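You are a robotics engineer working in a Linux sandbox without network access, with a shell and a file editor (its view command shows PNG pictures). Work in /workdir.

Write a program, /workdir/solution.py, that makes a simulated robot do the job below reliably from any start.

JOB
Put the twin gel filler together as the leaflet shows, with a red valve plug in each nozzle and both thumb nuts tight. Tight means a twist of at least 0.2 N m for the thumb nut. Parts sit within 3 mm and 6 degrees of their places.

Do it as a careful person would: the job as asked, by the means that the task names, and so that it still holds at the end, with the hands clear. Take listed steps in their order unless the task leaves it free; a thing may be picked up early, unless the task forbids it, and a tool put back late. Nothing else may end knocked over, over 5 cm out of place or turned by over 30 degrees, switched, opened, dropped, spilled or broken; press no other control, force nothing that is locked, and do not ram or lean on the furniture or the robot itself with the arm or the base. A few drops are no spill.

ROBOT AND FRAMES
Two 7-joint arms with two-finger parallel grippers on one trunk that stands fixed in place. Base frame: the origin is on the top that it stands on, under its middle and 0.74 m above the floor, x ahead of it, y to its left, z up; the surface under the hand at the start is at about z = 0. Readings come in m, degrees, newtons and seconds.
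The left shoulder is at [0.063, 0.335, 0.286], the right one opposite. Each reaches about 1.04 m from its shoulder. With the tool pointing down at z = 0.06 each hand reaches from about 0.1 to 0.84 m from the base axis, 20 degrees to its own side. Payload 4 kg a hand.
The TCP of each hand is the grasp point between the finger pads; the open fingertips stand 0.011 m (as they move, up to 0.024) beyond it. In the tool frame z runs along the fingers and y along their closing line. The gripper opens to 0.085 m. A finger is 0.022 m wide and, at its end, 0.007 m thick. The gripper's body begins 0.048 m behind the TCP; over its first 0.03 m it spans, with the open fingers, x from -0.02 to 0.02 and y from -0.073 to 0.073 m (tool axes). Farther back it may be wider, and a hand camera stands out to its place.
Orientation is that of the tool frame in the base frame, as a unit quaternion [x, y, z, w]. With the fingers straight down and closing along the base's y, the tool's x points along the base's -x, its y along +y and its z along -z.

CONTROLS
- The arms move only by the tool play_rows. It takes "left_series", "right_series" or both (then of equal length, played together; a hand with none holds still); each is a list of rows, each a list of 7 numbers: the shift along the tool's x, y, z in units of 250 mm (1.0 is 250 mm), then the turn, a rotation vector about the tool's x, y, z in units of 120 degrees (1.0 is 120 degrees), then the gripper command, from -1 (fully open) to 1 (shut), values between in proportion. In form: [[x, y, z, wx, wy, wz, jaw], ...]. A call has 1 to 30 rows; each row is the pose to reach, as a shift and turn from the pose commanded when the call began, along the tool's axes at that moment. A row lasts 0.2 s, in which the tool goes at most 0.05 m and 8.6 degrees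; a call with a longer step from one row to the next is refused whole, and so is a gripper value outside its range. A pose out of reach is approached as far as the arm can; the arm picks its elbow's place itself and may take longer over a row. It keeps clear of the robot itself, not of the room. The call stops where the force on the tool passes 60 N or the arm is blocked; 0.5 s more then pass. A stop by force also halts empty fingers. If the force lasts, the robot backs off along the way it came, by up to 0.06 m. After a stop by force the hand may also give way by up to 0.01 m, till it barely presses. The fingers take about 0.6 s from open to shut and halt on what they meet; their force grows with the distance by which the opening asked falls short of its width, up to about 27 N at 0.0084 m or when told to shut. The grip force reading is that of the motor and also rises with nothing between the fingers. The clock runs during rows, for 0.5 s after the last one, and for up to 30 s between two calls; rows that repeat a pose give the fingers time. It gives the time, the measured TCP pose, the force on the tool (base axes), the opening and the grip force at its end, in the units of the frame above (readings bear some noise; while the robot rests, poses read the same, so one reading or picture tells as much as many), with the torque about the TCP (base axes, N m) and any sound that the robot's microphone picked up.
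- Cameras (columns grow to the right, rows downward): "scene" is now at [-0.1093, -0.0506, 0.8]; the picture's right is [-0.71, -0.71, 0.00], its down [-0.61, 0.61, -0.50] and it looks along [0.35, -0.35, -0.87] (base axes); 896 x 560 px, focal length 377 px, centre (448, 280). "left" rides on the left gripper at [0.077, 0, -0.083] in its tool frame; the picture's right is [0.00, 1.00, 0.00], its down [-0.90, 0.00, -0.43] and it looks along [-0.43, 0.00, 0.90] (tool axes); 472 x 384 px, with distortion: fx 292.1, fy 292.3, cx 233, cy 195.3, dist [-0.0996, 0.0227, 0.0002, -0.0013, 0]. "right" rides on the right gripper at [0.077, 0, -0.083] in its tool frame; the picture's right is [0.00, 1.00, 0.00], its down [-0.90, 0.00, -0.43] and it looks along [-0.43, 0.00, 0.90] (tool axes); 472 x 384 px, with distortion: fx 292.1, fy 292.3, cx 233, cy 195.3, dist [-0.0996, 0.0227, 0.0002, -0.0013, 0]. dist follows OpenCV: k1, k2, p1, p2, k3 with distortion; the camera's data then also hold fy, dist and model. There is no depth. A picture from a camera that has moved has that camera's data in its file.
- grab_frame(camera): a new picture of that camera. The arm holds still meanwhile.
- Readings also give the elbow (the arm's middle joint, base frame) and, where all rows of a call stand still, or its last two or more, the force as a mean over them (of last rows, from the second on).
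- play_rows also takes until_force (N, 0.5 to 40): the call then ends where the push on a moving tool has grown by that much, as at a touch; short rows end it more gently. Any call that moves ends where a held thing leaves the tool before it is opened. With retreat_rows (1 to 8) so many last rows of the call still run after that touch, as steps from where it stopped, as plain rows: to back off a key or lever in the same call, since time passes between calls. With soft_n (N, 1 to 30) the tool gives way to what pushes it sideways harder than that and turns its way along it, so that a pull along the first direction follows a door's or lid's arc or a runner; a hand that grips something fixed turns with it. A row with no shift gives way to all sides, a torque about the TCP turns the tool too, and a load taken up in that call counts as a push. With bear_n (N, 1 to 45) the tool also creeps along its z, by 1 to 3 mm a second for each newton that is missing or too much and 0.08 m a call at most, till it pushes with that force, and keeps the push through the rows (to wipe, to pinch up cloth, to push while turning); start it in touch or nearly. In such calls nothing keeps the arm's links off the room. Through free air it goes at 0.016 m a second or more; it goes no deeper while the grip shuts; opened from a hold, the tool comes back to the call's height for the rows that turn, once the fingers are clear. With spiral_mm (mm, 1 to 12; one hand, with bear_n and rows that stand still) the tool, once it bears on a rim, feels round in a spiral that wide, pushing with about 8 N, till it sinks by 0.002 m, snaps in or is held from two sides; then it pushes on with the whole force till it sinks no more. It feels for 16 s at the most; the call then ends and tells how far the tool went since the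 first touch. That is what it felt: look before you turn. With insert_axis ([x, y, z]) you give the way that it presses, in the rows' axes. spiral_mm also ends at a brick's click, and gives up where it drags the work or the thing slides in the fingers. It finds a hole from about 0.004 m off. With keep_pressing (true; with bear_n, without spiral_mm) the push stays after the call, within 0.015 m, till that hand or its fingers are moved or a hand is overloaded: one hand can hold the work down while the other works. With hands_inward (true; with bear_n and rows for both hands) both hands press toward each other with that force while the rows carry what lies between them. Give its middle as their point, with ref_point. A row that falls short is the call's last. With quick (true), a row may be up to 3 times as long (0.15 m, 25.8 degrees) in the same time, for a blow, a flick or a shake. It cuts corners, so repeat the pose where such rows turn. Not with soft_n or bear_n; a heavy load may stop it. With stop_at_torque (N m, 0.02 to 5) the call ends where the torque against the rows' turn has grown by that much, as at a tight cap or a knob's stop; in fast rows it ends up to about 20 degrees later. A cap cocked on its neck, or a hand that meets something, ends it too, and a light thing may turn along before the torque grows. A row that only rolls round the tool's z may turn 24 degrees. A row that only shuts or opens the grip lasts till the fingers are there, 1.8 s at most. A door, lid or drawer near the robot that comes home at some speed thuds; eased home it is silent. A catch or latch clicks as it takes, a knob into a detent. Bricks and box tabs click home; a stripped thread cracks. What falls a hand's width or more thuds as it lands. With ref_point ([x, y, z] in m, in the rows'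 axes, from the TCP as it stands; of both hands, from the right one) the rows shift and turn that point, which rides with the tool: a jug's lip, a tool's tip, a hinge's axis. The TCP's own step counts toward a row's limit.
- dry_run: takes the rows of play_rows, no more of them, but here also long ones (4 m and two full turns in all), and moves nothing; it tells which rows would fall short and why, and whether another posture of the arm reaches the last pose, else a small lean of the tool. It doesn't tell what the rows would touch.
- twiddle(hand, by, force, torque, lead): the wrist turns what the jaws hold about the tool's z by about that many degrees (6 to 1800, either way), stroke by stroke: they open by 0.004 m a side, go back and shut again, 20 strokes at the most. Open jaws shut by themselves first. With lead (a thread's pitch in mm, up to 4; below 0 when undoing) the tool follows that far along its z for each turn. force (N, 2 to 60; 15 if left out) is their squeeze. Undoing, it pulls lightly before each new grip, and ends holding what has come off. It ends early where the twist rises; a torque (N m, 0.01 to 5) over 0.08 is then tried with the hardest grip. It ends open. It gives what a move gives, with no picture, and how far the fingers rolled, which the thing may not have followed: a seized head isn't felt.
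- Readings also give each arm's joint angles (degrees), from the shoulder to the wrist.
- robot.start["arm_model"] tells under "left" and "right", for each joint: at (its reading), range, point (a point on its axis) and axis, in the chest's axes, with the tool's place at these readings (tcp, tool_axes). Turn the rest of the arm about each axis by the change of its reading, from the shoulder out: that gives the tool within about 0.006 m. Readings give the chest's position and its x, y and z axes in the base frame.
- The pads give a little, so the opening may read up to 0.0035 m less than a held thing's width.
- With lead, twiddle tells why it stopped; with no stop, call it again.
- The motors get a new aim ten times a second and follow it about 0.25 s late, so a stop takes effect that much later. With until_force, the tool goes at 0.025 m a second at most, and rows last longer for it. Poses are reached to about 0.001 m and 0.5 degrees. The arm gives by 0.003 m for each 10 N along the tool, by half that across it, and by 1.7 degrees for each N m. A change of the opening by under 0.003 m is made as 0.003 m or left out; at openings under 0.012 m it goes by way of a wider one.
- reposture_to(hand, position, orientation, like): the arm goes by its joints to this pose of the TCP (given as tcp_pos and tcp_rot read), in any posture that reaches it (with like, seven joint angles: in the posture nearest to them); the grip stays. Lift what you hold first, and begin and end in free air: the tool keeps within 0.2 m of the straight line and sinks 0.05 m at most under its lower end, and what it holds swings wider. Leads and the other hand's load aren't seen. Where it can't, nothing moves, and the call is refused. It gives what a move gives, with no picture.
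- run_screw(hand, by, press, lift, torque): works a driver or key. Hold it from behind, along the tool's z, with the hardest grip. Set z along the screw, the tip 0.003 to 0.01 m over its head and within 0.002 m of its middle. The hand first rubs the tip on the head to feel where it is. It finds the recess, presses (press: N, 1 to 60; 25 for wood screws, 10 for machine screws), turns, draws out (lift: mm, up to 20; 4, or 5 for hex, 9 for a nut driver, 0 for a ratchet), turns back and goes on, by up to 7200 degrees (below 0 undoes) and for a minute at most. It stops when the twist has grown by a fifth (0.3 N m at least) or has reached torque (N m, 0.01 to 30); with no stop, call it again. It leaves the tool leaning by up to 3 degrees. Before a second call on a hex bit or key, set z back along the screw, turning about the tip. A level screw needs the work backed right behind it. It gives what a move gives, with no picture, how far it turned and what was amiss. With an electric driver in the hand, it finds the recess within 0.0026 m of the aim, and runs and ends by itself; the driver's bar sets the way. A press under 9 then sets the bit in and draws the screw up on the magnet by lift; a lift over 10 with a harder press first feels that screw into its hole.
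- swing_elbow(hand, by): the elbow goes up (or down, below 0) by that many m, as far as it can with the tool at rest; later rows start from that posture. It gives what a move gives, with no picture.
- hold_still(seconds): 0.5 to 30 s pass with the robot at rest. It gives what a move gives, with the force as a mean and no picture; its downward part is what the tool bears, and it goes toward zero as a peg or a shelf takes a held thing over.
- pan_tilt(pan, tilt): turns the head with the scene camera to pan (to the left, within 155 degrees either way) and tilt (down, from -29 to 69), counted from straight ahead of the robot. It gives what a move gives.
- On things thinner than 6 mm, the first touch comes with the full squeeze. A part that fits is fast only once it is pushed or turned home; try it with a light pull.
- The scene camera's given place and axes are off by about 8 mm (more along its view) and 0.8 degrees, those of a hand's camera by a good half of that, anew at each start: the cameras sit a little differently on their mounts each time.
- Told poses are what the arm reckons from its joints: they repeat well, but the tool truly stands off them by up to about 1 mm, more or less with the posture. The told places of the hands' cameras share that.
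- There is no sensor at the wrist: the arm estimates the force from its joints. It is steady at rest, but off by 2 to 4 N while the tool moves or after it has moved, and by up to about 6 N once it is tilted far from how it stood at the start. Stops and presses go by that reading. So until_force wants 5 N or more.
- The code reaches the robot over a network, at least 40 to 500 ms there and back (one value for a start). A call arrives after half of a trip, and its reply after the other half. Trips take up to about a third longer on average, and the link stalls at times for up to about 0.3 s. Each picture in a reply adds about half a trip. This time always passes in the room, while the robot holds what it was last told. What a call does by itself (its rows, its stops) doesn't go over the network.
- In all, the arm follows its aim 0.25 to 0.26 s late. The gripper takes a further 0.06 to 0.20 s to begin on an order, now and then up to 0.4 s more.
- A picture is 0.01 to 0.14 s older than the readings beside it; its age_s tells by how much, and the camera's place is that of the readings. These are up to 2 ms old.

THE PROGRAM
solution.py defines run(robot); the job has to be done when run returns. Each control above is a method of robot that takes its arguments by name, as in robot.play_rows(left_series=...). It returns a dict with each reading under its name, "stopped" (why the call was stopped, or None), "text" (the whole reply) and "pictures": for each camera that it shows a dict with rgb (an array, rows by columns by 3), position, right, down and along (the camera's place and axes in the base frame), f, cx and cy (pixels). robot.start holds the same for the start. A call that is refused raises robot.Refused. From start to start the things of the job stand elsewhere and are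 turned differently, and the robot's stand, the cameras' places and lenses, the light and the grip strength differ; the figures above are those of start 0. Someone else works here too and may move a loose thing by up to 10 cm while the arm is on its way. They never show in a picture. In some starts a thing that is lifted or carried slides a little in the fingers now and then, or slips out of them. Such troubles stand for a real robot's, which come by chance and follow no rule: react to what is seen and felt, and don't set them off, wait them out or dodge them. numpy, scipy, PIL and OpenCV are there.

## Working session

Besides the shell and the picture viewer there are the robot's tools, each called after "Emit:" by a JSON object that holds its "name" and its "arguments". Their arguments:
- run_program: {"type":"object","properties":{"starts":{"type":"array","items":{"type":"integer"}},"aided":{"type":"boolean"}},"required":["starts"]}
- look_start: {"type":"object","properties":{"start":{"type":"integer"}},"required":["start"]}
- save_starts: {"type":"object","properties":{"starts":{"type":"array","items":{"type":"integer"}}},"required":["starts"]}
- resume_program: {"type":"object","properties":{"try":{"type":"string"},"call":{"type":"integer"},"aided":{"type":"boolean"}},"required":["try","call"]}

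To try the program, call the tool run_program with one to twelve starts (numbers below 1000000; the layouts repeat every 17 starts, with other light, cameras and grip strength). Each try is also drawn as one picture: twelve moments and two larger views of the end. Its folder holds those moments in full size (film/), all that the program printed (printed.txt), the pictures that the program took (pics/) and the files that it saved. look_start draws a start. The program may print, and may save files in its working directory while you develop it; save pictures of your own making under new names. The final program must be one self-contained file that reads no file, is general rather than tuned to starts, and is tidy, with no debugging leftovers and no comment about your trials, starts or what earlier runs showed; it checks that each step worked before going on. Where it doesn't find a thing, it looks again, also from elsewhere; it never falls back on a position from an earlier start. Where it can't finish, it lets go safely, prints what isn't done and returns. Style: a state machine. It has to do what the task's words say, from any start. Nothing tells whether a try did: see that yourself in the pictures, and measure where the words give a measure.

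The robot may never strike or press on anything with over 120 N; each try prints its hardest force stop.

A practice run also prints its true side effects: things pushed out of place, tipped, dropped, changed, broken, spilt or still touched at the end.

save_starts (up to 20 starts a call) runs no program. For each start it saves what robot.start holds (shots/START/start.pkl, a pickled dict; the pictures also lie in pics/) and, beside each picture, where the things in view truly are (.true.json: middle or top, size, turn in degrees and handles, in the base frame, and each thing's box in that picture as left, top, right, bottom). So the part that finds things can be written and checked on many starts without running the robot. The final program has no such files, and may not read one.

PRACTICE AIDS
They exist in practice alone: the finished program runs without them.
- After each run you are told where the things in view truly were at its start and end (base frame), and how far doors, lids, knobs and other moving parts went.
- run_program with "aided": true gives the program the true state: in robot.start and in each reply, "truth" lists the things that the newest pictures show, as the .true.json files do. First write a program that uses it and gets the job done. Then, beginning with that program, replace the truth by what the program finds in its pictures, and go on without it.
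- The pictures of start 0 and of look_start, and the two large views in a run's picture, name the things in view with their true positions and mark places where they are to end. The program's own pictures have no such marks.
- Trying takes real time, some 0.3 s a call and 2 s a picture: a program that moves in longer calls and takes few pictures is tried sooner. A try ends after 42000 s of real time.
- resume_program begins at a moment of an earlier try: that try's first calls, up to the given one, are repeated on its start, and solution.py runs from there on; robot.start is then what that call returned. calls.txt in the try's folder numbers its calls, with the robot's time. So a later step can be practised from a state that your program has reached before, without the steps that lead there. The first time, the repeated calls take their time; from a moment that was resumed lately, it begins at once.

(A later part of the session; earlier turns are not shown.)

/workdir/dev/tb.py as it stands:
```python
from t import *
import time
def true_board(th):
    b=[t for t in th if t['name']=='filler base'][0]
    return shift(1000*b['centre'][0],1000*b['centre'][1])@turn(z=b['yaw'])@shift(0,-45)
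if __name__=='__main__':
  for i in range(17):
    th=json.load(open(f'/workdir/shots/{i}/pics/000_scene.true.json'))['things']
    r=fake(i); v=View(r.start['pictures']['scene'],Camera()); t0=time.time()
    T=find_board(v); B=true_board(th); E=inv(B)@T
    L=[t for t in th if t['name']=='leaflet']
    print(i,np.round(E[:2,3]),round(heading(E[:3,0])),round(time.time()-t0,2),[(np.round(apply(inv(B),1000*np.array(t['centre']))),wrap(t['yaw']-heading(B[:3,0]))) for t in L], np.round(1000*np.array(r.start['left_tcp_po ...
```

```bash
cd /workdir && cat src/50_arm.py src/60_planner.py src/65_grasps.py
```

```text
# ---------------------------------------------------------------- the arm

TOLD_MOUNT = shift(77, 0, -83.5) @ turn(y=-25.5) @ turn(z=90)    # the hand's camera in the tool frame
FULLY_OPEN = 85.3


class Arm:
    """One arm: where its tool is, what it can reach, and its calls to the robot."""

    def __init__(self, robot, side):
        self.robot, self.side = robot, side
        self.camera = Camera()
        model = robot.start["arm_model"][side]
        joints = 1000 * np.array([*model["point"], model["tcp"]])
        self.shoulder = joints[1] + 1000 * np.array(robot.start["chest position"])
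        self.upper_arm, self.forearm, self.hand = (norm(joints[k + 2] - joints[k]) for k in (1, 3, 5))
        self.bias = np.zeros(3)           # from the noisy TCP reading to the camera's steadier one
        self.asked = FULLY_OPEN
        self._read(robot.start)
        self.T = self.reading

    def _read(self, reply):
        axes = Rotation.from_quat(reply[f"{self.side}_tcp_rot"]).as_matrix()
        self.reading = pose(1000 * np.array(reply[f"{self.side}_tcp_pos"]) + self.bias, axes)
        self.opening = 1000 * reply[f"{self.side}_gripper_width"]
        self.joints = np.array(reply[f"{self.side}_joint angles"])
        self.force = np.array(reply[f"{self.side}_contact_force"])
        self.torque = np.array(reply[f"{self.side}_torque"])
        self.reply = reply

    def call(self, control, **arguments):
        """Run a control that moves the arm by itself; true if nothing stopped it."""
        self._read(getattr(self.robot, control)(hand=self.side, **arguments))
        self.T = self.reading
        return not self.reply["stopped"]

    def look(self):
        view = View(self.robot.grab_frame(camera=self.side)["pictures"][self.side], self.camera)
        self.T = view.told @ inv(TOLD_MOUNT)
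        view.fingers = Body("fingers", self.T, finger_shape(self.opening))
        drift = 0.25 * (self.T[:3, 3] - self.reading[:3, 3])
        self.bias = self.bias + drift
        self.reading = shift(*drift) @ self.reading
        return view

    def rows(self, poses):
        steps = inv(self.T) @ np.array(poses)
        jaw = np.clip(1 - 2 * self.asked / FULLY_OPEN, -1, 1)
        return np.column_stack([steps[:, :3, 3] / 250, rotation_vector(steps) / 120, np.full(len(steps), jaw)])

    def play(self, poses, **options):
        """Go through the poses; true if the tool came to the last one."""
        while poses:
            rows = self.rows(poses[:30])
            too_far = np.flatnonzero(norm(rows[:, 3:6], axis=1) > 160 / 120)
            count = too_far[0] if len(too_far) else len(rows)
            self._read(self.robot.play_rows(**{f"{self.side}_series": rows[:count].tolist()}, **options))
            self.T, poses = poses[count - 1], poses[count:]
            miss = inv(self.T) @ self.reading
            if self.reply["stopped"] or norm(miss[:3, 3]) > 4 or norm(rotation_vector(miss)) > 2.5:
                self.T = self.reading
                return False
        return True

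    def move(self, goal, speed=200, **options):
        """Go straight to the pose, at no more than that many mm a second."""
        return self.play(glide(self.T, goal, speed / 5), **options)

    def grip(self, opening):
        self.asked = opening
        self.play([self.T])

    def lower(self, by, force):
        """Go down by so much, or till the push has grown by that force."""
        return self.move(shift(z=-by) @ self.T, until_force=force)

    def back_off(self, by):
        self.move(self.T @ shift(z=-by))
        self.T = self.reading

    def rise(self, height):
        if self.T[2, 3] < height:
            self.move(shift(z=height - self.T[2, 3]) @ self.T)
            self.T = self.reading

    def roll(self, opening, by, sink=0.0, **options):
        """Set the fingers, then turn about the tool's axis and follow it by so much; true if nothing stopped it."""
        self.asked = opening
        steps = np.linspace(0, 1, int(abs(by) / 23) + 2)
        return self.play([self.T @ shift(z=sink * t) @ turn(z=by * t) for t in steps], **options)

    def holds(self, width):
        return max(width - 4, 1.2) < self.opening < width + 3

    def posture(self, poses):
        """With the elbow up: the bends of elbow and wrist, the wrist's roll, and the twist of the forearm and tool together."""
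        poses = np.asarray(poses).reshape(-1, 4, 4)
        x, y, z, position = (poses[:, :3, k] for k in range(4))
        reach = position - self.hand * z - self.shoulder
        span, out = norm(reach, axis=1, keepdims=True), unit(reach)
        along = (self.upper_arm ** 2 - self.forearm ** 2 + span ** 2) / (2 * span)
        upper = out * along + unit(UP - out * out[:, 2:]) * np.sqrt(np.maximum(self.upper_arm ** 2 - along ** 2, 0))
        fore, hinge = unit(reach - upper), unit(np.cross(UP, out))
        roll = np.degrees(np.arctan2(dot(fore, y), dot(fore, x)))
        straightened = y - (fore + z) * (dot(y, fore) / (1 + dot(z, fore)))[:, None]
        twist = np.degrees(np.arctan2(dot(straightened, np.cross(fore, hinge)), -dot(straightened, hinge)))
        elbow = np.where(span[:, 0] < self.upper_arm + self.forearm, angle_between(upper, fore), 0)
        return elbow, angle_between(fore, z), roll, twist

    def ease(self, poses):
        """By how many degrees the poses keep the joints from their limits; below zero out of reach."""
        elbow, wrist, roll, twist = self.posture(poses)
        plain = (wrist > 20) & (np.abs(wrap(twist - roll)) < 80)
        turning = np.where(plain, 172 - np.abs(roll), 110 - np.abs(twist))
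        return np.minimum.reduce([(elbow - 10) / 2, 2 * (144 - elbow), 116 - wrist, turning / 4])


# ---------------------------------------------------------------- ways

TABLE = Body("table", np.eye(4), Shape().block(2000, 2000, -100, 0))


class Planner:
    """Finds poses and ways for one arm among the things that are known to stand about."""

    def __init__(self, arm):
        self.arm = arm
        self.fixed = [TABLE, Body("column", shift(*arm.shoulder[:2]), Shape().rod(62, 0, 350))]
        self.filler = []                  # the base, and the parts on it in the order of fitting
        self.loose = []
        self.load = None                  # the held part, with its pose in the tool frame

    @property
    def things(self):
        return self.fixed + self.filler + self.loose

    def room(self, poses, opening=None, ignore=()):
        """The least clearance at each pose; of the empty gripper if an opening is given."""
        balls = gripper_balls(self.arm.opening if opening is None else opening)
        if self.load and opening is None:
            carried = self.load.shape.balls
            balls = np.vstack([balls, np.column_stack([apply(self.load.T, carried[:, :3]), carried[:, 3]])])
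        return clearance(poses, balls, [thing for thing in self.things if thing not in ignore])

    def rate(self, ways, opening, least, ignore=()):
        """How good each way (a row of tool poses) is; minus infinity where it is blocked or out of reach."""
        lean = angle_between(ways[:, 0, :3, 2], -UP)
        ease = self.arm.ease(ways).reshape(len(ways), -1).min(1)
        score = np.where((lean < 62) & (ease > 2), np.minimum(ease, 14) - 0.1 * lean, -np.inf)
        for poses in ways.transpose(1, 0, 2, 3):
            free = np.isfinite(score)
            if free.any():
                room = self.room(poses[free], opening, ignore)
                score[free] += np.where(room > least, 0.6 * np.minimum(room, 12) + np.minimum(room, 4), -np.inf)
        return score

    def _corners(self, start, goal):
        """Lists of corner poses that may lead to the goal, the plainest first."""
        def at_height(T, z):
            return shift(z=max(z - T[2, 3], 0)) @ T

        heights = np.arange(min(start[2, 3], goal[2, 3]) + 30, 420, 30)
        yield [goal]
        for z in heights:
            yield [at_height(start, z), at_height(goal, z), goal]
        azimuths = [heading(T[:3, 3] - self.arm.shoulder) for T in (start, goal)]
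        middle = azimuths[0] + wrap(azimuths[1] - azimuths[0]) / 2
        for z, reach, aside in itertools.product((260, 340), (400, 300, 500), (0, 25, -25)):
            hub = (shift(*self.arm.shoulder[:2], z) @ turn(z=middle + aside) @ shift(reach)) @ downward(180)
            for lift, drop in itertools.product((0, z - 100, z), repeat=2):
                yield [at_height(start, lift), hub, at_height(goal, drop), goal]

    def route(self, goal, margin):
        """Poses that lead to the goal within the joints' limits and, away from the ends, that far from everything."""
        ends = np.array([self.arm.T, goal])
        least_ease = min(1, self.arm.ease(ends).min() - 0.2)
        end_room = self.room(ends)
        for corners in self._corners(*ends):
            for long_way in (False, True) if len(corners) < 4 else (False,):
                poses, fine = [], []
                for k, (a, b) in enumerate(zip([ends[0], *corners], corners)):
                    last = k == len(corners) - 1
                    if last or not np.allclose(a, b):
                        round_about = long_way and k == len(corners) // 2
                        poses += glide(a, b, 40, round_about) + [b] * (not last)
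                        fine += glide(a, b, 12, round_about)
                fine = np.array(fine)
                if self.arm.ease(fine).min() >= least_ease:
                    away = norm(fine[:, None, :2, 3] - ends[:, :2, 3], axis=2)
                    if (self.room(fine) > np.minimum((end_room + 0.2 * away).min(1) - 1, margin)).all():
                        return poses
        return None

    def travel(self, goal):
        """Go to the pose by a free way; true if the tool came there."""
        for _ in range(3):
            poses = self.route(goal, 22) or self.route(goal, 8)
            if not poses:
                return False
            arrived = self.arm.play(poses)
            self.arm.T = self.arm.reading
            if arrived or self.arm.reply["stopped"]:
                return arrived
        return False

    def viewpoints(self, target, distance, yaw):
        """Free poses from which the hand's camera sees the target, those that look toward yaw first."""
        choices = sorted(itertools.product(range(-165, 181, 15), (-15, 0, 15, 30, 45), (1, 1.25, 1.6)),
                         key=lambda c: abs(c[0]) + 2 * abs(c[1]) + 150 * c[2])
        for aside, lean, stretch in choices:
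            axes = downward(yaw + aside, lean)
            T = shift(*(target - apply(axes @ TOLD_MOUNT, (0, 0, stretch * distance)))) @ axes
            if self.arm.ease(T)[0] > 3 and self.room(T)[0] > 22:
                eye = (T @ TOLD_MOUNT)[:3, 3]
                blind = np.array([target + unit(eye - target) * 45])
                if not any(thing.hides(blind, eye)[0] for thing in self.things):
                    yield T

    def look_at(self, sights, distance):
        """A view for each target and yaw to which a way leads."""
        views = []
        for target, yaw in sights:
            if any(map(self.travel, itertools.islice(self.viewpoints(target, distance, yaw), 4))):
                views.append(self.arm.look())
        return views

    def look_round(self, target, distance):
        """Views of the target from three sides."""
        inward = heading(self.arm.shoulder - target)
        side = np.copysign(85, wrap(yaw_and_lean(self.arm.T)[0] - inward))
        return self.look_at([(target, inward + k * side) for k in (1, 0, -1)], distance)


# ---------------------------------------------------------------- grasps

HOLDS = {         # where the pads can take a part, the best first: its width, the point, how far the tips pass it
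    "pan": [(2.5, (0, y, 12), 6) for y in (-27.75, 27.75)],
    "nozzle plate": [(50, (0, 0, 4), 4), (50, (0, 0, 4), 2)],
    "nozzle": [(42, (0, 0, 31), 3.5)],
    "plug": [(16, (0, 0, 16), 2.5), (7.5, (0, 0, 4), 3)],
    "barrel": [(40, (0, 0, 44), 10), (40, (0, 0, 32), 6)],
    "piston": [(8, (0, 0, 62), 10), (8, (0, 0, 40), 5)],
    "clamp plate": [(50, (0, 0, 4), 3), (50, (0, 0, 4), 2)],
    "nut": [(25.5, (0, 0, 8), 4), (25.5, (0, 0, 7), 2)],
    "bar": [(22, (0, 0, 8), 5), (22, (0, 0, 8), 3)],
}
REVERSIBLE = {"nozzle plate", "barrel", "clamp plate", "nut", "bar"}
HOVER = 70        # how far back from a grasp the hand stops to look


@dataclass
class Grasp:
    T: np.ndarray                         # the tool's pose in the part's frame
    width: float
    lean: float                           # between the tool's axis and the part's
    cost: float

    @property
    def loose(self):
        """The opening that lets the part go."""
        return max(self.width + 8, 14)


@dataclass
class Place:
    """Where a part is to go: poses that will do, in the frame of what carries it, and the straight way down."""
    on: Body
    poses: np.ndarray
    lead: float


@dataclass
class Task:
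    """How a part is to be taken, and where to."""
    part: Body
    T: np.ndarray                         # of the part's poses that look alike, the one to which the grasp refers
    grasp: Grasp
    opening: float
    score: float
    place: Place = None


@cache
def grasps(kind):
    """The grasps in which only the pads touch the part."""
    found = []
    for rank, (width, point, depth) in enumerate(HOLDS[kind]):
        for lean in range(-175, 181, 5) if kind in ROUND else range(-30, 31, 10):
            for aside in (0, -4, 4, -7, 7) if kind in ROUND and abs(lean) > 20 else (0,):
                T = shift(*point) @ downward(0, lean) @ shift(aside, 0, depth - fingertip(width))
                if clearance(T, gripper_balls(width + 3), [Body(kind, np.eye(4))])[0] > 0.7:
                    found.append(Grasp(T, width, abs(lean), 4 * rank + 0.25 * abs(lean) + 0.4 * abs(aside)))
    return found


def spins(kind, T):
    """The poses about its own axis in which a part looks the same."""
    return T @ np.array([turn(z=yaw) for yaw in range(0, 360, 15 if kind in ROUND else 180)])


def alike(part):
    """All poses in which the part looks the same."""
    T = part.T @ turn(z=heading(part.T[2])) if part.kind in ROUND else part.T
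    flipped = [T @ shift(z=part.shape.height) @ turn(y=180)] if part.kind in REVERSIBLE else []
    return np.concatenate([spins(part.kind, each) for each in (T, *flipped)])


def ways_to_take(plan, part, choice):
    """For each of the grasps that can be used on the part where it lies, the best way to use it."""
    poses = alike(part)
    tools = (poses[None] @ np.array([grasp.T for grasp in choice])[:, None]).reshape(-1, 4, 4)
    ways = np.stack([tools @ shift(z=-back) for back in (0, 22, 45, HOVER)] + [shift(z=40) @ tools], 1)
    widths = np.repeat([grasp.width for grasp in choice], len(poses))
    level = (np.abs(tools[:, 2, 1]) < 0.55) & (tools[:, 2, 2] < -0.45)
    best = {}
    for width, (spare, cost) in itertools.product(np.unique(widths), ((16, 0), (9, 6))):
        index = np.flatnonzero(level & (widths == width))
        if len(index):
            score = plan.rate(ways[index], width + spare, 1.3) - cost
            index, score = index[np.isfinite(score)], score[np.isfinite(score)]
            shut = plan.room(tools[index], width, [part]) > 1.3
            for k, value in zip(index[shut], score[shut]):
                which, variant = divmod(k, len(poses))
                task = Task(part, poses[variant], choice[which], width + spare, value - choice[which].cost)
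                best[which] = max(best.get(which, task), task, key=lambda task: task.score)
    return sorted(best.values(), key=lambda task: -task.score)


def rate_place(plan, place, tool, opening, part=None):
    """How good each of the place's poses is for a part that is held with the tool at that pose in its frame."""
    tools = place.on.T @ place.poses @ tool
    ways = [shift(z=up) @ tools for up in (0, place.lead / 2 + 3, place.lead + 25)] + [tools @ shift(z=-45)]
    return plan.rate(np.stack(ways, 1), opening, 0.3, [part])


def best_task(plan, tasks, place):
    """Of the ways to take a part, the best that also serves to put it in the place, or None."""
    served = []
    for task in tasks:
        score = rate_place(plan, place, task.grasp.T, task.grasp.loose, task.part).max()
        if np.isfinite(score):
            served.append(Task(task.part, task.T, task.grasp, task.opening, task.score + score, place))
    return max(served, key=lambda task: task.score, default=None)


def free_spots(plan, board, near, part=None):
    """A few points of the board's top, in its frame, with room about them and easy to reach."""
    spots = np.array([(x, y, BOARD_TOP) for x in range(-300, 321, 20) for y in range(-100, 121, 20)], float)
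    poses = board.T @ np.array([shift(*spot) for spot in spots])
    others = [Body("fittings", board.T), *(thing for thing in plan.things if thing not in (TABLE, board, part))]
    room = clearance(poses, np.array([(0, 0, 15, 45), (0, 0, 70, 45)]), others)
    reach = norm(poses[:, :2, 3] - plan.arm.shoulder[:2], axis=1)
    score = np.minimum(room, 25) - 0.2 * np.maximum(np.abs(reach - 470) - 90, 0) - 0.02 * norm(poses[:, :3, 3] - near, axis=1)
    chosen = []
    for spot in spots[np.argsort(-score)]:
        if len(chosen) < 4 and all(norm(spot - other) > 50 for other in chosen):
            chosen.append(spot)
    return chosen


def rests(plan, board, part):
    """Places on the board where the part can wait for a better grasp: upright, else at least on its side."""
    kind, shape = part.kind, part.shape
    spots = free_spots(plan, board, part.middle, part)
    if kind in SOCKETS:
        others = [other for other in plan.loose if other is not part]
        empty = [T for T in (shift(x, y, BOARD_TOP + 2) for x, y in SOCKETS[kind])
                 if clearance(board.T @ T, shape.balls, others)[0] > 3 and norm((board.T @ T - part.T)[:3, 3]) > 5]
        if empty:
            yield Place(board, np.concatenate([spins(kind, T) for T in empty]), SOCKET_DEPTH[kind])
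    yield Place(board, np.array([shift(*spot) @ turn(z=yaw) for spot in spots for yaw in range(0, 360, 15)]), 2)
    if kind in ROUND and tilt(part.T) > 50:
        lying = [turn(z=yaw) @ turn(y=side * 90) @ shift(*-shape.middle) for yaw in range(0, 360, 30) for side in (-1, 1)]
        lift = shift(z=shape.hull[:, 0].max() + 1)
        yield Place(board, np.array([lift @ shift(*spot) @ T for spot in spots for T in lying]), 2)
```

```bash
cd /workdir && cat src/70_job.py
```

```text
# ---------------------------------------------------------------- the job

@dataclass
class Step:
    """A part and its place, as the leaflet shows it."""
    kind: str
    x: float                              # along the base, from its middle
    z: float                              # over the base's foot
    lead: float                           # the straight way down into the place
    centred_on: str = "base"
    lean: float = 30                      # the most that the grasp may lean
    aside: float = 0                      # how far to the side the camera sees past the part
    entered: float = 2.2                  # how far short of the place a light push may end
    push: float = 0                       # the force that takes it further in the grip
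    press: float = 0                      # the force that the fingertips then press it home with


def pair(kind, x, *arguments, **options):
    return [Step(kind, side * x, *arguments, **options) for side in (-1, 1)]


STEPS = [
    Step("pan", 0, 12, 6),
    Step("nozzle plate", 0, 72, 96, aside=65),
    *pair("nozzle", BORE_X, 54, 26, "nozzle plate"),
    *pair("plug", BORE_X, 83, 12, "nozzle", lean=15, entered=14, push=32, press=40),
    *pair("barrel", BORE_X, 88, 15, "nozzle"),
    *pair("piston", BORE_X, 95, 49, "barrel", lean=25, entered=46.5, push=25, press=25),
    Step("clamp plate", 0, 144, 46, aside=65),
    *pair("nut", POST_X, 152, 16, lean=0, entered=11),
    Step("bar", 0, 178, 12, "piston", aside=30, entered=9, push=12, press=15),
]
MOUTHS = {        # the points of a part at which the next one enters
    "nozzle plate": [(-BORE_X, 0, 8), (BORE_X, 0, 8)], "nozzle": [(0, 0, 41)], "barrel": [(0, 0, 56)], "piston": [(0, 0, 95)],
}
SURVEY = [        # points of the board and the directions from which to look at them
    (-260, 110, 180), (-260, -80, 0), (-30, -80, 180), (-30, 120, 90),
    (190, 120, 180), (190, -80, 0), (380, -80, 0), (380, 110, 0),
]
UNSEEN = Shape().block(520, 260, 0, 105, opaque=False)    # where a loose part may stand, in the board's frame
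PITCH = 1.25
TIGHT = 0.35      # N m
CLEAR = 245       # the TCP's height at which the fingers are above the filler
TOUCH = 7         # N


class Job:
    """The state machine: each state is a method that does one thing, checks it and returns the next state."""

    def __init__(self, robot):
        self.robot = robot
        self.arm = self.plan = self.board = None
        self.done = 0                     # steps
        self.setbacks = 0                 # in the present step
        self.task = None
        self.which = 0                    # of the poses of the task's place
        self.misses = 0                   # of that place
        self.sought = None                # the point about which to look for parts
        self.inspected = set()            # parts that were found from near by
        self.clamp_top = 0.0              # as the fingertips felt it

    def run(self):
        state = self.find_bench
        while state:
            try:
                state = state()
            except self.robot.Refused as refusal:
                state = None if state == self.give_up else self.retry(f"a call was refused ({refusal})", self.give_up)
        if self.done < len(STEPS):
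            print("Not done:", ", ".join(step.kind for step in STEPS[self.done:]))

    # ------------------------------------------------------------ what the states share

    @property
    def step(self):
        return STEPS[self.done]

    @property
    def base(self):
        return self.plan.filler[0]

    @property
    def final(self):
        """Whether the task takes the part to its place in the filler."""
        return self.task.place.on is self.base

    def retry(self, reason, state):
        """The state that deals with a setback, unless there have been too many."""
        self.setbacks += 1
        print(f"{self.step.kind}: {reason}")
        return state if self.setbacks < 14 else self.give_up

    def lost(self, reason, point):
        """Forget the task's part, and look for it about the point."""
        self.plan.load = None
        if self.task.part in self.plan.loose:
            self.plan.loose.remove(self.task.part)
        self.sought = np.array([*point[:2], 25])
        return self.retry(reason, self.search)

    def hold_failed(self, reason):
        """The state that follows when carrying went wrong."""
        if self.arm.opening < 1.2:
            return self.lost("it slipped out of the fingers", self.arm.T[:3, 3])
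        return self.retry(reason, self.set_aside)

    def take_stock(self, views):
        """Bring the list of loose parts up to date with the views."""
        plan = self.plan
        for part in list(plan.loose):
            if sum(view.sees(apply(part.T, part.shape.core), set(plan.things) - {part}).mean() for view in views) > 1.5:
                copy = Body(part.kind, part.T)
                refine({copy: (2, 2, 0.5, 0, 0, 1)}, views, set(plan.things) - {part})
                if looks_right(copy, views, set(plan.things) - {part}) < 0.2:
                    plan.loose.remove(part)
        for kind in ("clamp plate", "pan", "bar", "nut", "plug", "nozzle plate", "nozzle", "piston", "barrel"):
            missing = sum(step.kind == kind for step in STEPS) - sum(thing.kind == kind for thing in plan.things)
            if missing > 0:
                plan.loose += find_parts(kind, missing, views, plan.things)

    def look_carefully(self, look):
        """The views that look() takes while the hand stays above any loose part, known or not."""
        self.arm.rise(160)
        self.plan.fixed.append(Body("unseen", self.board.T, UNSEEN))
        views = look()
        self.plan.fixed.pop()
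        return views

    def look_over_board(self):
        sights = [(apply(self.board.T, (x, y, 0)), heading(self.board.T[:3, 0]) + yaw) for x, y, yaw in SURVEY]
        return self.look_carefully(partial(self.plan.look_at, sights, 350))

    def seat(self):
        """The present step's place in the base's frame, centred on what truly takes the part."""
        step = self.step
        mouths = [point for part in self.plan.filler if part.kind == step.centred_on
                  for point in apply(inv(self.base.T) @ part.T, MOUTHS.get(part.kind, np.zeros((0, 3))))
                  if abs(point[0] - step.x) < 40]
        x, y, _ = np.mean(mouths, axis=0) if mouths else (step.x, 0, 0)
        yaw = wrap(2 * heading(mouths[1] - mouths[0])) / 2 if len(mouths) == 2 else 0
        return shift(x, y, step.z) @ turn(z=yaw)

    def final_place(self):
        return Place(self.base, spins(self.step.kind, self.seat()), self.step.lead)

    def goal(self):
        place = self.final_place() if self.final else self.task.place
        return place.on.T @ place.poses[self.which]

    def aim(self, height):
        """The tool's pose that puts the held part so far over its goal."""
        return shift(z=height) @ self.goal() @ inv(self.plan.load.T)

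    def gap(self):
        """How far the held part is above its goal."""
        return (self.arm.reading @ self.plan.load.T)[2, 3] - self.goal()[2, 3]

    def choose_pose(self):
        """Pick the place's pose that suits the way the part is held; true if there is one."""
        place, tool = self.task.place, inv(self.plan.load.T)
        turning = [norm(rotation_vector(inv(self.arm.T) @ place.on.T @ T @ tool)) for T in place.poses]
        score = rate_place(self.plan, place, tool, self.task.grasp.loose) - 0.02 * np.array(turning)
        self.which = score.argmax()
        return np.isfinite(score.max())

    def see_load(self, view):
        """Measure how the part lies in the fingers; by how many degrees it has swung, or None if it isn't there."""
        load = self.plan.load
        seen = fit_held(Body(load.kind, self.arm.T @ load.T), view, self.plan.things)
        if not self.arm.holds(self.task.grasp.width) or seen.score < 0.25:
            return None
        before, load.T = load.T, inv(self.arm.T) @ seen.T
        return angle_between(before[:3, 2], load.T[:3, 2])

    def see_place(self, view, slack):
        """Measure where the place is; true if it is in the view as expected."""
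        plan = self.plan
        others = [*plan.things, Body(plan.load.kind, self.arm.T @ plan.load.T)]
        group = tuple(plan.filler) if self.final else (self.board,)
        refine({group: (slack, slack, 0, 0, 0, slack / 4)}, [view], others)
        if not self.final:
            return True
        mates = [part for part in plan.filler[1:] if part.kind == self.step.centred_on]
        if mates:
            refine({part: (slack / 3, slack / 3, 0, 0, 0, 0) for part in mates}, [view], others, spreads=(2, 1.5, 1.2))
        return max(edge_match(part, [view], others) for part in plan.filler) > 0.35

    def tool_over(self, T, opening, part):
        """The best pose of the upright tool with its fingertips at T, or None."""
        tools = np.array([T @ downward(yaw) @ shift(z=-fingertip(opening)) for yaw in range(0, 360, 15)])
        score = self.plan.rate(np.stack([shift(z=up) @ tools for up in (1, 15, 35)], 1), opening, 0, [part])
        score -= 0.03 * norm(rotation_vector(inv(self.arm.T) @ tools), axis=1)
        return tools[score.argmax()] if np.isfinite(score.max()) else None

    def feel(self, part, force, opening=0):
        """Press on the part's top with the fingertips; how far that is above where it belongs, or None."""
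        arm, step = self.arm, STEPS[self.plan.filler.index(part) - 1]
        x, y, z = apply(part.T, (0, 0, part.shape.height))
        top = self.base.T[2, 3] + step.z + part.shape.height
        tool = self.tool_over(shift(x, y, top), opening, part)
        if tool is None:
            return None
        arm.grip(opening)
        above = max(z - top, 0) + 10
        if not (self.plan.travel(shift(z=above + 15) @ tool) and arm.move(shift(z=above) @ tool)):
            return None
        touched = not arm.lower(above + 4 + 0.3 * force, force)
        arm.look()
        height = arm.T[2, 3] - tool[2, 3]
        arm.back_off(35)
        return height if touched else None

    # ------------------------------------------------------------ states: finding

    def find_bench(self):
        """Find the board with the head's camera, and choose the arm."""
        robot = self.robot
        T = find_board([View(robot.start["pictures"]["scene"], Camera())])
        for pan, down in itertools.product((0, -45, 45, -90, 90), (60, 45)):
            if T is None:
                robot.pan_tilt(pan=pan, tilt=down)
                T = find_board([View(robot.grab_frame(camera="scene")["pictures"]["scene"], Camera())])
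        if T is None:
            print("The board is nowhere to be seen.")
            return None
        self.board = Body("board", T)
        self.arm, idle = sorted((Arm(robot, side) for side in ("left", "right")), key=lambda arm: norm(arm.shoulder - T[:3, 3]))
        self.plan = Planner(self.arm)
        yaw = yaw_and_lean(idle.T)[0] - heading(idle.T[:3, 3] - idle.shoulder)
        idle.move(shift(*(idle.shoulder[:2] + (200, 0)), 380) @ downward(yaw))
        self.arm.rise(320)
        return self.survey

    def survey(self):
        """Look over the board, set the hand's camera right by it, and find everything."""
        plan, board = self.plan, self.board
        behind = Shape().block(330, 200, 0, 268, y=440, opaque=False)
        plan.fixed += [Body("unseen", board.T @ shift(*BOARD_PLACES["base"]), Shape().block(130, 70, 0, 168, opaque=False)),
                       Body("unseen", board.T, behind)]
        views = self.look_over_board()
        del plan.fixed[-2:]
        base, *plates = calibrate(views, board) if len(views) > 4 else (None,)
        if not base or edge_match(board, views, [base, *plates]) < 0.5:
            self.setbacks += 4
            return self.retry("the board wasn't made out", self.survey)
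        plan.fixed += [board, find_leaflet(views, board) or Body("unseen", board.T, behind)]
        plan.filler = [base]
        plan.loose = [plate for plate in plates if edge_match(plate, views, [base]) > 0.5]
        for plate in plan.loose:
            plate.resting, plate.score, plate.margin = True, 1, 1
        found = edge_match(base, views) > 0.55 or find_filler(views, plan.filler, plan.fixed)
        self.take_stock(views)
        return self.choose if found else self.retry("the base wasn't found", self.find_base)

    def search(self):
        """Look from several sides where a part should be, and over the whole board if it isn't there."""
        plan = self.plan
        known = set(plan.loose)
        self.arm.grip(40)
        for distance in (240, 380):
            self.take_stock(self.look_carefully(partial(plan.look_round, self.sought, distance)))
            found = [part for part in plan.loose if part not in known and part.kind == self.step.kind]
            if found:
                self.inspected.update(part for part in found if distance < 300)
                return self.choose
        self.take_stock(self.look_over_board())
        return self.choose

    def find_base(self):
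        """Look again for the filler, which isn't where it was."""
        plan = self.plan
        self.arm.rise(CLEAR + 70)
        views = plan.look_round(self.base.T[:3, 3], 450)
        if not find_filler(views, plan.filler, plan.fixed):
            self.setbacks += 3
            return self.retry("the base wasn't found", self.find_base)
        return self.carry if plan.load else self.choose

    # ------------------------------------------------------------ states: moving a part

    def choose(self):
        """Decide which part to take and how: straight to its place if a grasp allows it, else to a rest first."""
        plan, step = self.plan, self.step
        parts = sorted((part for part in plan.loose if part.kind == step.kind), key=lambda part: -part.score)
        if not parts:
            self.setbacks += 3
            self.sought = self.base.middle * (1, 1, 0.3)
            return self.retry("none was found", self.search)
        for part in parts:
            if part not in self.inspected and (part.score < 0.45 or tilt(part.T) > 30 or not part.resting):
                plan.loose.remove(part)
                self.sought, self.setbacks = part.middle, self.setbacks + 1
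                return self.search if self.setbacks < 14 else self.give_up
        upright = [grasp for grasp in grasps(step.kind) if grasp.lean <= step.lean]
        tasks = [task for part in parts for task in ways_to_take(plan, part, upright)[:8]]
        self.task = best_task(plan, tasks, self.final_place())
        for part in parts:
            tasks = [] if self.task else ways_to_take(plan, part, grasps(step.kind))
            for place in rests(plan, self.board, part) if tasks else ():
                self.task = self.task or best_task(plan, tasks, place)
        if self.task:
            return self.pick
        self.inspected -= set(parts)
        self.setbacks += 3
        for part in parts:
            part.score = 0
        return self.retry("no grasp reaches it", self.choose)

    def pick(self):
        """Look at the part from above the grasp, take it and lift it."""
        arm, plan, task = self.arm, self.plan, self.task
        part = task.part
        part.T = task.T
        arm.grip(task.opening)
        if not plan.travel(part.T @ task.grasp.T @ shift(z=-HOVER)):
            return self.lost("the hand didn't get to it", part.middle)
        view = arm.look()
        before = part.middle
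        refine({part: (3, 3, 0, 0, 0, 3) if part.resting else (3, 3, 0.5, 1.5, 1.5, 3)}, [view], plan.things)
        if looks_right(part, [view], plan.things) < 0.27 or norm(part.middle - before) > 5:
            return self.lost("it isn't where it was", before)
        tool = part.T @ task.grasp.T
        reached = arm.move(tool @ shift(z=-18)) and arm.move(tool, until_force=TOUCH + 2)
        if reached or norm((arm.T - tool)[:3, 3]) < 2:
            arm.grip(0)
        if not arm.holds(task.grasp.width) or arm.asked:
            arm.grip(task.opening)
            arm.back_off(HOVER)
            return self.lost("the grasp missed", part.middle)
        held = inv(arm.T) @ part.T
        plan.loose.remove(part)
        plan.load = Body(part.kind, shift(y=(inv(task.grasp.T) - held)[1, 3]) @ held)
        arm.rise(arm.T[2, 3] + 40)
        self.misses = 0
        return self.carry

    def carry(self):
        """Bring the part over its place, and see how it lies in the fingers and where the place is now."""
        arm, plan = self.arm, self.plan
        if not arm.holds(self.task.grasp.width) or not self.choose_pose():
            return self.hold_failed("it can't be put in place as it is held")
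        over = self.aim(self.task.place.lead + 25)
        aside = self.step.aside * self.final * self.base.T[:3, 1]
        if not any(arm.holds(self.task.grasp.width) and plan.travel(shift(*side * aside) @ over) for side in (-1, 1)):
            return self.hold_failed("no way leads to its place")
        view = arm.look()
        swung = self.see_load(view)
        if swung is None:
            return self.hold_failed("it lies askew in the fingers")
        if not self.see_place(view, 2):
            return self.retry("the filler isn't where it was", self.find_base)
        return self.retry("it has swung in the fingers", self.carry) if swung > 5 else self.line_up

    def line_up(self):
        """Hold the part just over its place, and correct by one more picture."""
        arm, lead = self.arm, self.task.place.lead
        if not arm.move(self.aim(lead + 7), 100):
            return self.hold_failed("the way down is blocked")
        view = arm.look()
        swung = self.see_load(view)
        if swung is None:
            return self.hold_failed("it lies askew in the fingers")
        if swung > 5:
            return self.back_out("it has swung in the fingers")
        self.see_place(view, 0.7)
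        return self.insert if arm.move(self.aim(lead + 4)) else self.back_out("the way down is blocked")

    def insert(self):
        """Lower the part into its place; after a miss, feel for the opening."""
        arm, step, lead = self.arm, self.step, self.task.place.lead
        entered = step.entered if self.final else 3.5
        if self.misses % 2 and lead > 5:
            arm.lower(8, TOUCH)
            if self.gap() > lead - 2:
                arm.play([arm.T] * 2, bear_n=TOUCH + 2, spiral_mm=4, insert_axis=(-arm.T[2, :3]).tolist())
                arm.T = arm.reading
        if self.final and step.aside and lead > 20 and arm.lower(self.gap() - lead + 12, TOUCH):
            swung = self.see_load(arm.look())
            if swung is None or swung > 3:
                return self.back_out("it caught on a post")
        arm.lower(self.gap() + 4, TOUCH)
        if self.gap() > entered or not arm.holds(self.task.grasp.width):
            return self.back_out(f"it stopped {self.gap():.0f} mm short")
        if self.final and step.push:
            arm.lower(self.gap() + 1 + 0.3 * step.push, step.push)
            if self.gap() > lead - 3:
                return self.back_out("it didn't go in")
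        return self.release

    def back_out(self, reason):
        self.misses += 1
        self.arm.rise(self.aim(self.task.place.lead + 20)[2, 3])
        if self.arm.opening < 1.2 or self.misses > 3:
            return self.hold_failed(reason)
        return self.retry(reason, self.carry)

    def release(self):
        """Let go, back off, and see that the part stays as it was put."""
        arm, plan = self.arm, self.plan
        part = Body(plan.load.kind, shift(z=max(self.gap(), 0) * (self.final and self.step.entered > 3)) @ self.goal())
        put = part.T
        arm.grip(self.task.grasp.loose)
        plan.load = None
        arm.back_off(45)
        view = arm.look()
        refine({part: (1.5, 1.5, 0, 1, 1, 1)}, [view], plan.things)
        stays = edge_match(part, [view], plan.things) > 0.28 and norm((part.T - put)[:3, 3]) < 3.5
        part.T = shift(*(part.middle - apply(put, part.shape.middle))[:2]) @ put
        if not stays:
            arm.rise(CLEAR)
            return self.lost("it didn't stay as it was put", part.middle)
        if self.final:
            plan.filler.append(part)
            return {"nut": self.run_down, "clamp plate": self.gauge}.get(part.kind, self.press if self.step.press else self.advance)
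        part.resting, part.score, part.margin = True, 1, 1.5
        plan.loose.append(part)
        self.inspected.add(part)
        arm.rise(150)
        return self.retry("set down for a better grasp", self.choose)

    def set_aside(self):
        """Put down what the fingers hold, however it lies in them, and look for it there."""
        self.put_down()
        return self.lost("put down to be taken anew", self.arm.T[:3, 3])

    def put_down(self):
        arm, plan = self.arm, self.plan
        held = arm.T @ plan.load.T
        low = apply(held, plan.load.shape.hull)[:, 2].min()
        for spot in free_spots(plan, self.board, held[:3, 3]):
            way = apply(self.board.T, spot) + 30 * UP - (*apply(held, plan.load.shape.middle)[:2], low)
            if plan.travel(shift(*way) @ held @ inv(plan.load.T)):
                break
        arm.lower(arm.T[2, 3], TOUCH)
        arm.grip(max(arm.opening + 10, 14))
        plan.load = None
        arm.back_off(HOVER)

    # ------------------------------------------------------------ states: making fast

    def unfit(self, reason):
        """Count the last part as loose again."""
        self.task.part = self.plan.filler.pop()
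        self.task.part.resting, self.task.part.score = True, 1
        self.plan.loose.append(self.task.part)
        self.inspected.add(self.task.part)
        self.arm.rise(CLEAR)
        return self.retry(reason, self.choose)

    def press(self):
        """Press the part home with the fingertips."""
        part, step = self.plan.filler[-1], self.step
        for force in (step.press, 40, 40):
            height = self.feel(part, force)
            if height is not None:
                part.T[2, 3] = self.base.T[2, 3] + step.z + height
                if abs(height) < 2:
                    return self.advance
        return self.unfit("it didn't go home")

    def gauge(self):
        """Feel that the clamp plate lies on the barrels; the nuts are measured against that height."""
        self.clamp_top = self.feel(self.plan.filler[-1], TOUCH, 14)
        if self.clamp_top is None or abs(self.clamp_top) > 2.5:
            return self.unfit("it doesn't lie on the barrels")
        return self.advance

    def reach_nut(self, nut, twist):
        """Put the open fingers about the nut, with the wrist turned by so much; true if they came there."""
        grasp = next(grasp for grasp in grasps("nut") if not grasp.lean)
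        tools = np.array([nut.T @ turn(z=yaw) @ grasp.T for yaw in range(0, 360, 5)])
        tool = tools[np.abs(self.arm.posture(tools)[3] - twist).argmin()]
        self.arm.grip(grasp.loose)
        return (self.plan.travel(shift(z=35) @ tool) and self.arm.move(shift(z=18) @ tool)
                and self.arm.move(tool, until_force=TOUCH + 2))

    def run_down(self):
        """Screw the nut down till it nearly touches: tightened alone, it would lever the clamp plate up."""
        arm, nut = self.arm, self.plan.filler[-1]
        height = self.feel(nut, TOUCH, 14)
        if height is None or height > self.step.entered:
            return self.unfit("it doesn't sit on the thread")
        nut.T[2, 3] = self.base.T[2, 3] + self.step.z + height
        way = height - self.clamp_top - 0.4
        if way < 0.5:
            return self.tighten if self.step.x > 0 else self.advance
        count = int(np.ceil(way / PITCH * 360 / 290))
        stroke = way / PITCH * 360 / count
        if self.reach_nut(nut, stroke / 2 - 15):
            for k in range(count):
                if not (arm.roll(0, stroke, way / count, stop_at_torque=0.5) and arm.roll(36, -stroke * (k < count - 1))):
                    break
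        arm.grip(36)
        arm.back_off(35)
        self.setbacks += 2
        return self.run_down if self.setbacks < 14 else self.retry("it doesn't screw down", self.give_up)

    def tighten(self):
        """Tighten the nuts by turns till both hold against the twist."""
        arm, tight = self.arm, 0
        for nut in (self.plan.filler[-1], self.plan.filler[-2]) * 4:
            reached = self.reach_nut(nut, 0)
            if reached:
                arm.call("twiddle", by=400, force=20, torque=TIGHT, lead=PITCH)
                nut.T[2, 3] = self.base.T[2, 3] + self.step.z + self.clamp_top
            tight = tight + 1 if reached and "torque asked" in (arm.reply["stopped"] or "") else 0
            arm.grip(36)
            arm.back_off(35)
            if tight == 3:
                return self.advance
        return self.retry("the nuts don't get tight", self.give_up)

    def advance(self):
        print(f"{self.step.kind}: in place")
        self.done, self.setbacks = self.done + 1, 0
        self.arm.rise(CLEAR)
        return self.choose if self.done < len(STEPS) else self.finish

    # ------------------------------------------------------------ states: ending

    def finish(self):
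        self.arm.rise(CLEAR + 80)
        print("The filler is put together.")

    def give_up(self):
        """Let go safely, and take the hand out of the way."""
        if self.plan and self.plan.load:
            self.put_down()
        if self.plan:
            self.arm.rise(CLEAR + 80)


def run(robot):
    Job(robot).run()
```

View /workdir/dev/leaflet.png

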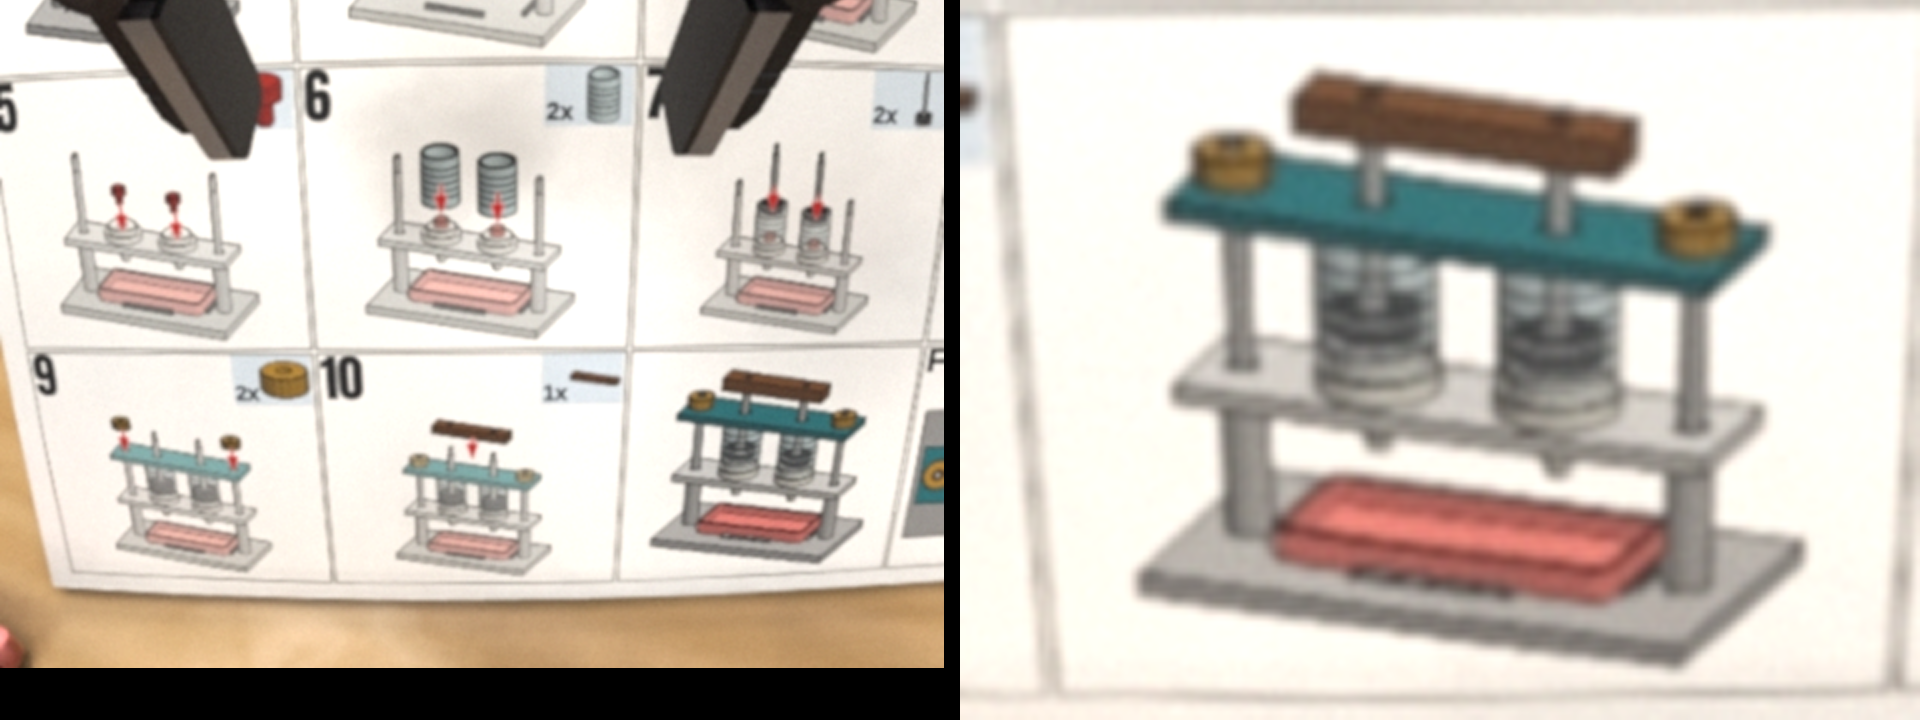

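```bash
cd /workdir && cat dev/stock.py dev/sv.py dev/t.py dev/cal.py dev/h_survey.py; ls runs/016_start18 runs/013_start16 | head -80
```

```text
from cal import *
def fresh(p):
    d,V,board,P=loaded(p); r=R_(); r.start=d['start']; j=Job(r); j.arm=Arm(r,d['side']); j.arm.camera=V[0].camera; j.plan=Planner(j.arm); j.board=board
    j.plan.fixed+=[board,find_leaflet(V,board)]; j.plan.filler=[P[0]]; j.plan.loose=P[1:]
    for b in P[1:]: b.resting,b.score,b.margin=True,1,1
    j.arm.T=V[-1].fingers.T
    return j,V
def cached(p):
    j,V=fresh(p); j.plan.loose=[Body(k,T,resting=r,score=s,margin=m) for k,T,r,s,m in pickle.load(open(p.replace('survey','stock'),'rb'))]; return j,V
if __name__=='__main__':
  for p in surveys()[int(sys.argv[1])::2]:
    j,V=fresh(p); t0=time.time(); j.take_stock(V); T=truth_bodies(V)
    pickle.dump([(b.kind,b.T,b.resting,b.score,b.margin) for b in j.plan.loose],open(p.replace('survey','stock'),'wb'))
    err=[(b.kind,min(norm(t.c-b.middle) for t in T if t.kind==b.kind)) for b in j.plan.loose]
    s=''
    for dx,dy,a in ((90,-30,20),(-70,60,-10),(30,-90,0)):
        f=[Body('base',j.base.T@shift(dx,dy)@turn(z=a))]; ok=find_filler(V[1:5],f,j.plan.fixed); s+=f' {ok} {norm(f[0].middle-j.base.middle):.1f}'
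    print(p[-13:-11],len(err),[(k,round(e)) for k,e in err if e>4],s,round(time.time()-t0,1))
from t import *
def load(path):
    d=pickle.load(open(path,'rb')); cam=Camera(); V=[]
    for o in d['views']:
        v=View(o['pic'],cam); v.fingers=Body('fingers',v.told@inv(TOLD_MOUNT),finger_shape(o['w'])); v.truth=o['truth']; V.append(v)
    return d,V,cam
if __name__=='__main__':
    d,V,cam=load(sys.argv[1]); save('/tmp/a.png',[v.image for v in V],4)
def loaded(p):
    d,V,cam=load(p); c=pickle.load(open(p.replace('survey','cal'),'rb')); cam.mount=c['mount']; cam.grey=c['grey']
    return d,V,Body('board',c['board']),[Body(k,T) for k,T in zip(BOARD_PLACES,c['placed'])]
def surveys(): return [p for p in sorted(glob.glob('/workdir/runs/*/survey.pkl')) if pickle.load(open(p,'rb'))['views']]
import sys,pickle,glob,json; sys.path.insert(0,'/workdir/dev')
from lib import *
class R_: pass
def fake(i):
    r=R_(); r.start=pickle.load(open(f'/workdir/shots/{i}/start.pkl','rb')); return r
def save(path,ims,cols=None):
    cols=cols or len(ims); h=max(i.shape[0] for i in ims); w=max(i.shape[1] for i in ims)
    W=np.zeros((h*((len(ims)+cols-1)//cols),w*cols,3),np.uint8)
    for k,i in enumerate(ims):
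        if i.ndim==2: i=np.dstack([i]*3)
        W[(k//cols)*h:(k//cols)*h+i.shape[0],(k%cols)*w:(k%cols)*w+i.shape[1]]=np.clip(i,0,255)
    cv2.imwrite(path,W[...,::-1])
def draw(v,bodies,scale=1,others=(),box=None,col=(0,255,0)):
    im=cv2.resize(v.image.astype(np.uint8),None,fx=scale,fy=scale,interpolation=cv2.INTER_CUBIC); pts=[]
    for b in bodies:
        uv=visible_edges(v,b,[*bodies,*others])[1]; pts.append(uv)
        for p in uv: cv2.circle(im,tuple(np.round((p+0.5)*scale-0.5).astype(int)),0 if scale<3 else 1,col,-1)
    if box:
        c=v.project(bodies[0].middle)*scale
        x0=int(np.clip(c[0]-box/2,0,max(0,im.shape[1]-box))); y0=int(np.clip(c[1]-box/2,0,max(0,im.shape[0]-box))); im=im[y0:y0+box,x0:x0+box]
    return im
from sv import *
from tb import true_board
import time
np.set_printoptions(precision=2,suppress=True,linewidth=200)
def things(V):
    out=[]
    for v in V:
        tr=v.truth; tr=tr['things'] if isinstance(tr,dict) else tr
        for t in tr:
            if not any(t['name']==o['name'] and t['centre']==o['centre'] for o in out): out.append(t)
    return out
if __name__=='__main__':
  for p in sorted(glob.glob('../runs/*/survey.pkl')):
    d,V,cam=load(p)
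    if not V: continue
    t0=time.time(); board=Body('board',d['B']); P=calibrate(V,board); th=things(V); B=true_board(th)
    print(p[8:19],round(time.time()-t0,1),cam.mount[:3,3],rotation_vector(cam.mount),'board',(inv(B)@board.T)[:2,3],[ (inv(board.T)@b.T)[:2,3] for b in P],np.array([edge_match(b,V,P+[board]) for b in [board]+P]))
    pickle.dump(dict(mount=cam.mount,grey=cam.grey,board=board.T,placed=[b.T for b in P]),open(p.replace('survey','cal'),'wb'))
  save('/tmp/a.png',[draw(v,[board]+P) for v in V],4)
NAMES = {'drip pan': 'pan', 'valve plug': 'plug', 'push bar': 'bar', 'thumb nut': 'nut'}
def truth_bodies(V):
    out=[]
    for t in things(V):
        kind=NAMES.get(t['name'],t['name']); c=1000*np.array(t['centre'])
        if kind in HOLDS:
            b=Body(kind,shift(*c[:2],1000*t['foot_top_z'][0])@turn(z=t['yaw'])); b.t=t; b.c=c; out.append(b)
    return out
import pickle, time
SURVEY = [(-260, 110, 180), (-260, -80, 0), (-30, -80, 180), (-30, 120, 90), (190, 120, 180), (190, -80, 0), (380, -80, 0), (380, 110, 0)]
def run(robot):
    view = View(robot.start["pictures"]["scene"], Camera())
    B = find_board([view])
    arms = sorted((Arm(robot, s) for s in ("left", "right")), key=lambda a: norm(a.shoulder[:2] - B[:2, 3]))
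    arm, idle = arms
    park = shift(*(idle.shoulder[:2] + (200, 0)), 380) @ downward(yaw_and_lean(idle.T)[0] - heading(idle.T[:3, 3] - idle.shoulder))
    assert idle.move(park)
    if not arm.move(shift(z=max(0, 320 - arm.T[2, 3])) @ arm.T): print('lift short')
    plan = Planner(arm)
    plan.things += [Body("board", B), Body("zone", B @ shift(0, 45), Shape().block(130, 70, 0, 176, opaque=False)),
                    Body("zone", B, Shape().block(500, 260, 0, 105, opaque=False).block(330, 200, 0, 268, y=440, opaque=False))]
    out = []; log = []
    grab = robot.grab_frame
    class Spy:
        def __getattr__(s, k): return getattr(robot, k)
        def play_rows(s, **a):
            o = robot.play_rows(**a); log.append({k: v for k, v in o.items() if k not in ('pictures', 'truth')}); return o
        def grab_frame(s, camera):
            o = robot.grab_frame(camera=camera); out.append(dict(pic=o['pictures'][camera], truth=o.get('truth'), w=arm.opening)); return o
    arm.robot = Spy()
    for x, y, yaw in SURVEY:
        t0 = time.process_time()
        v = plan.look_at(apply(B, (x, y, 0)), 350, heading(B[:3, 0]) + yaw)
        yw, ln = yaw_and_lean(arm.T)
        if v is None or norm(ln) > 20: print((x, y, yaw), v is not None, np.round(apply(inv(B), arm.T[:3, 3])), round(wrap(yw - heading(B[:3, 0]))), round(norm(ln)), np.round(arm.joints), np.round(np.ravel(arm.posture(arm.T))), round(time.process_time() - t0, 2), arm.reply['time'])
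    pickle.dump(dict(views=out, B=B, side=arm.side, start=robot.start, log=log), open('survey.pkl', 'wb'))
runs/013_start16:
0_a.pkl
0_b.pkl
0_c15.pkl
0_c4.pkl
0_d.pkl
0_e.pkl
10_a.pkl
10_b.pkl
10_c15.pkl
10_c4.pkl
10_d.pkl
10_e.pkl
11_a.pkl
11_b.pkl
11_c15.pkl
11_c4.pkl
11_d.pkl
11_e.pkl
11_t0.pkl
11_t1.pkl
11_t2.pkl
11_t3.pkl
12_a.pkl
12_b.pkl
12_c15.pkl
12_c4.pkl
12_d.pkl
12_e.pkl
12_t0.pkl
13_a.pkl
13_b.pkl
13_c15.pkl
13_c4.pkl
13_d.pkl
13_e.pkl
1_a.pkl
1_b.pkl
1_c15.pkl
1_c4.pkl
1_d.pkl
1_e.pkl
2_a.pkl
2_b.pkl
2_c15.pkl
2_c4.pkl
2_d.pkl
2_e.pkl
3_a.pkl
3_b.pkl
3_c15.pkl
3_c4.pkl
3_d.pkl
3_e.pkl
4_a.pkl
4_b.pkl
4_c15.pkl
4_c4.pkl
4_d.pkl
4_e.pkl
5_a.pkl
5_b.pkl
5_c15.pkl
5_c4.pkl
5_d.pkl
5_e.pkl
6_a.pkl
6_b.pkl
6_c15.pkl
6_c4.pkl
6_d.pkl
6_e.pkl
7_a.pkl
7_b.pkl
7_c15.pkl
7_c4.pkl
7_d.pkl
7_e.pkl
8_a.pkl
8_b.pkl
```

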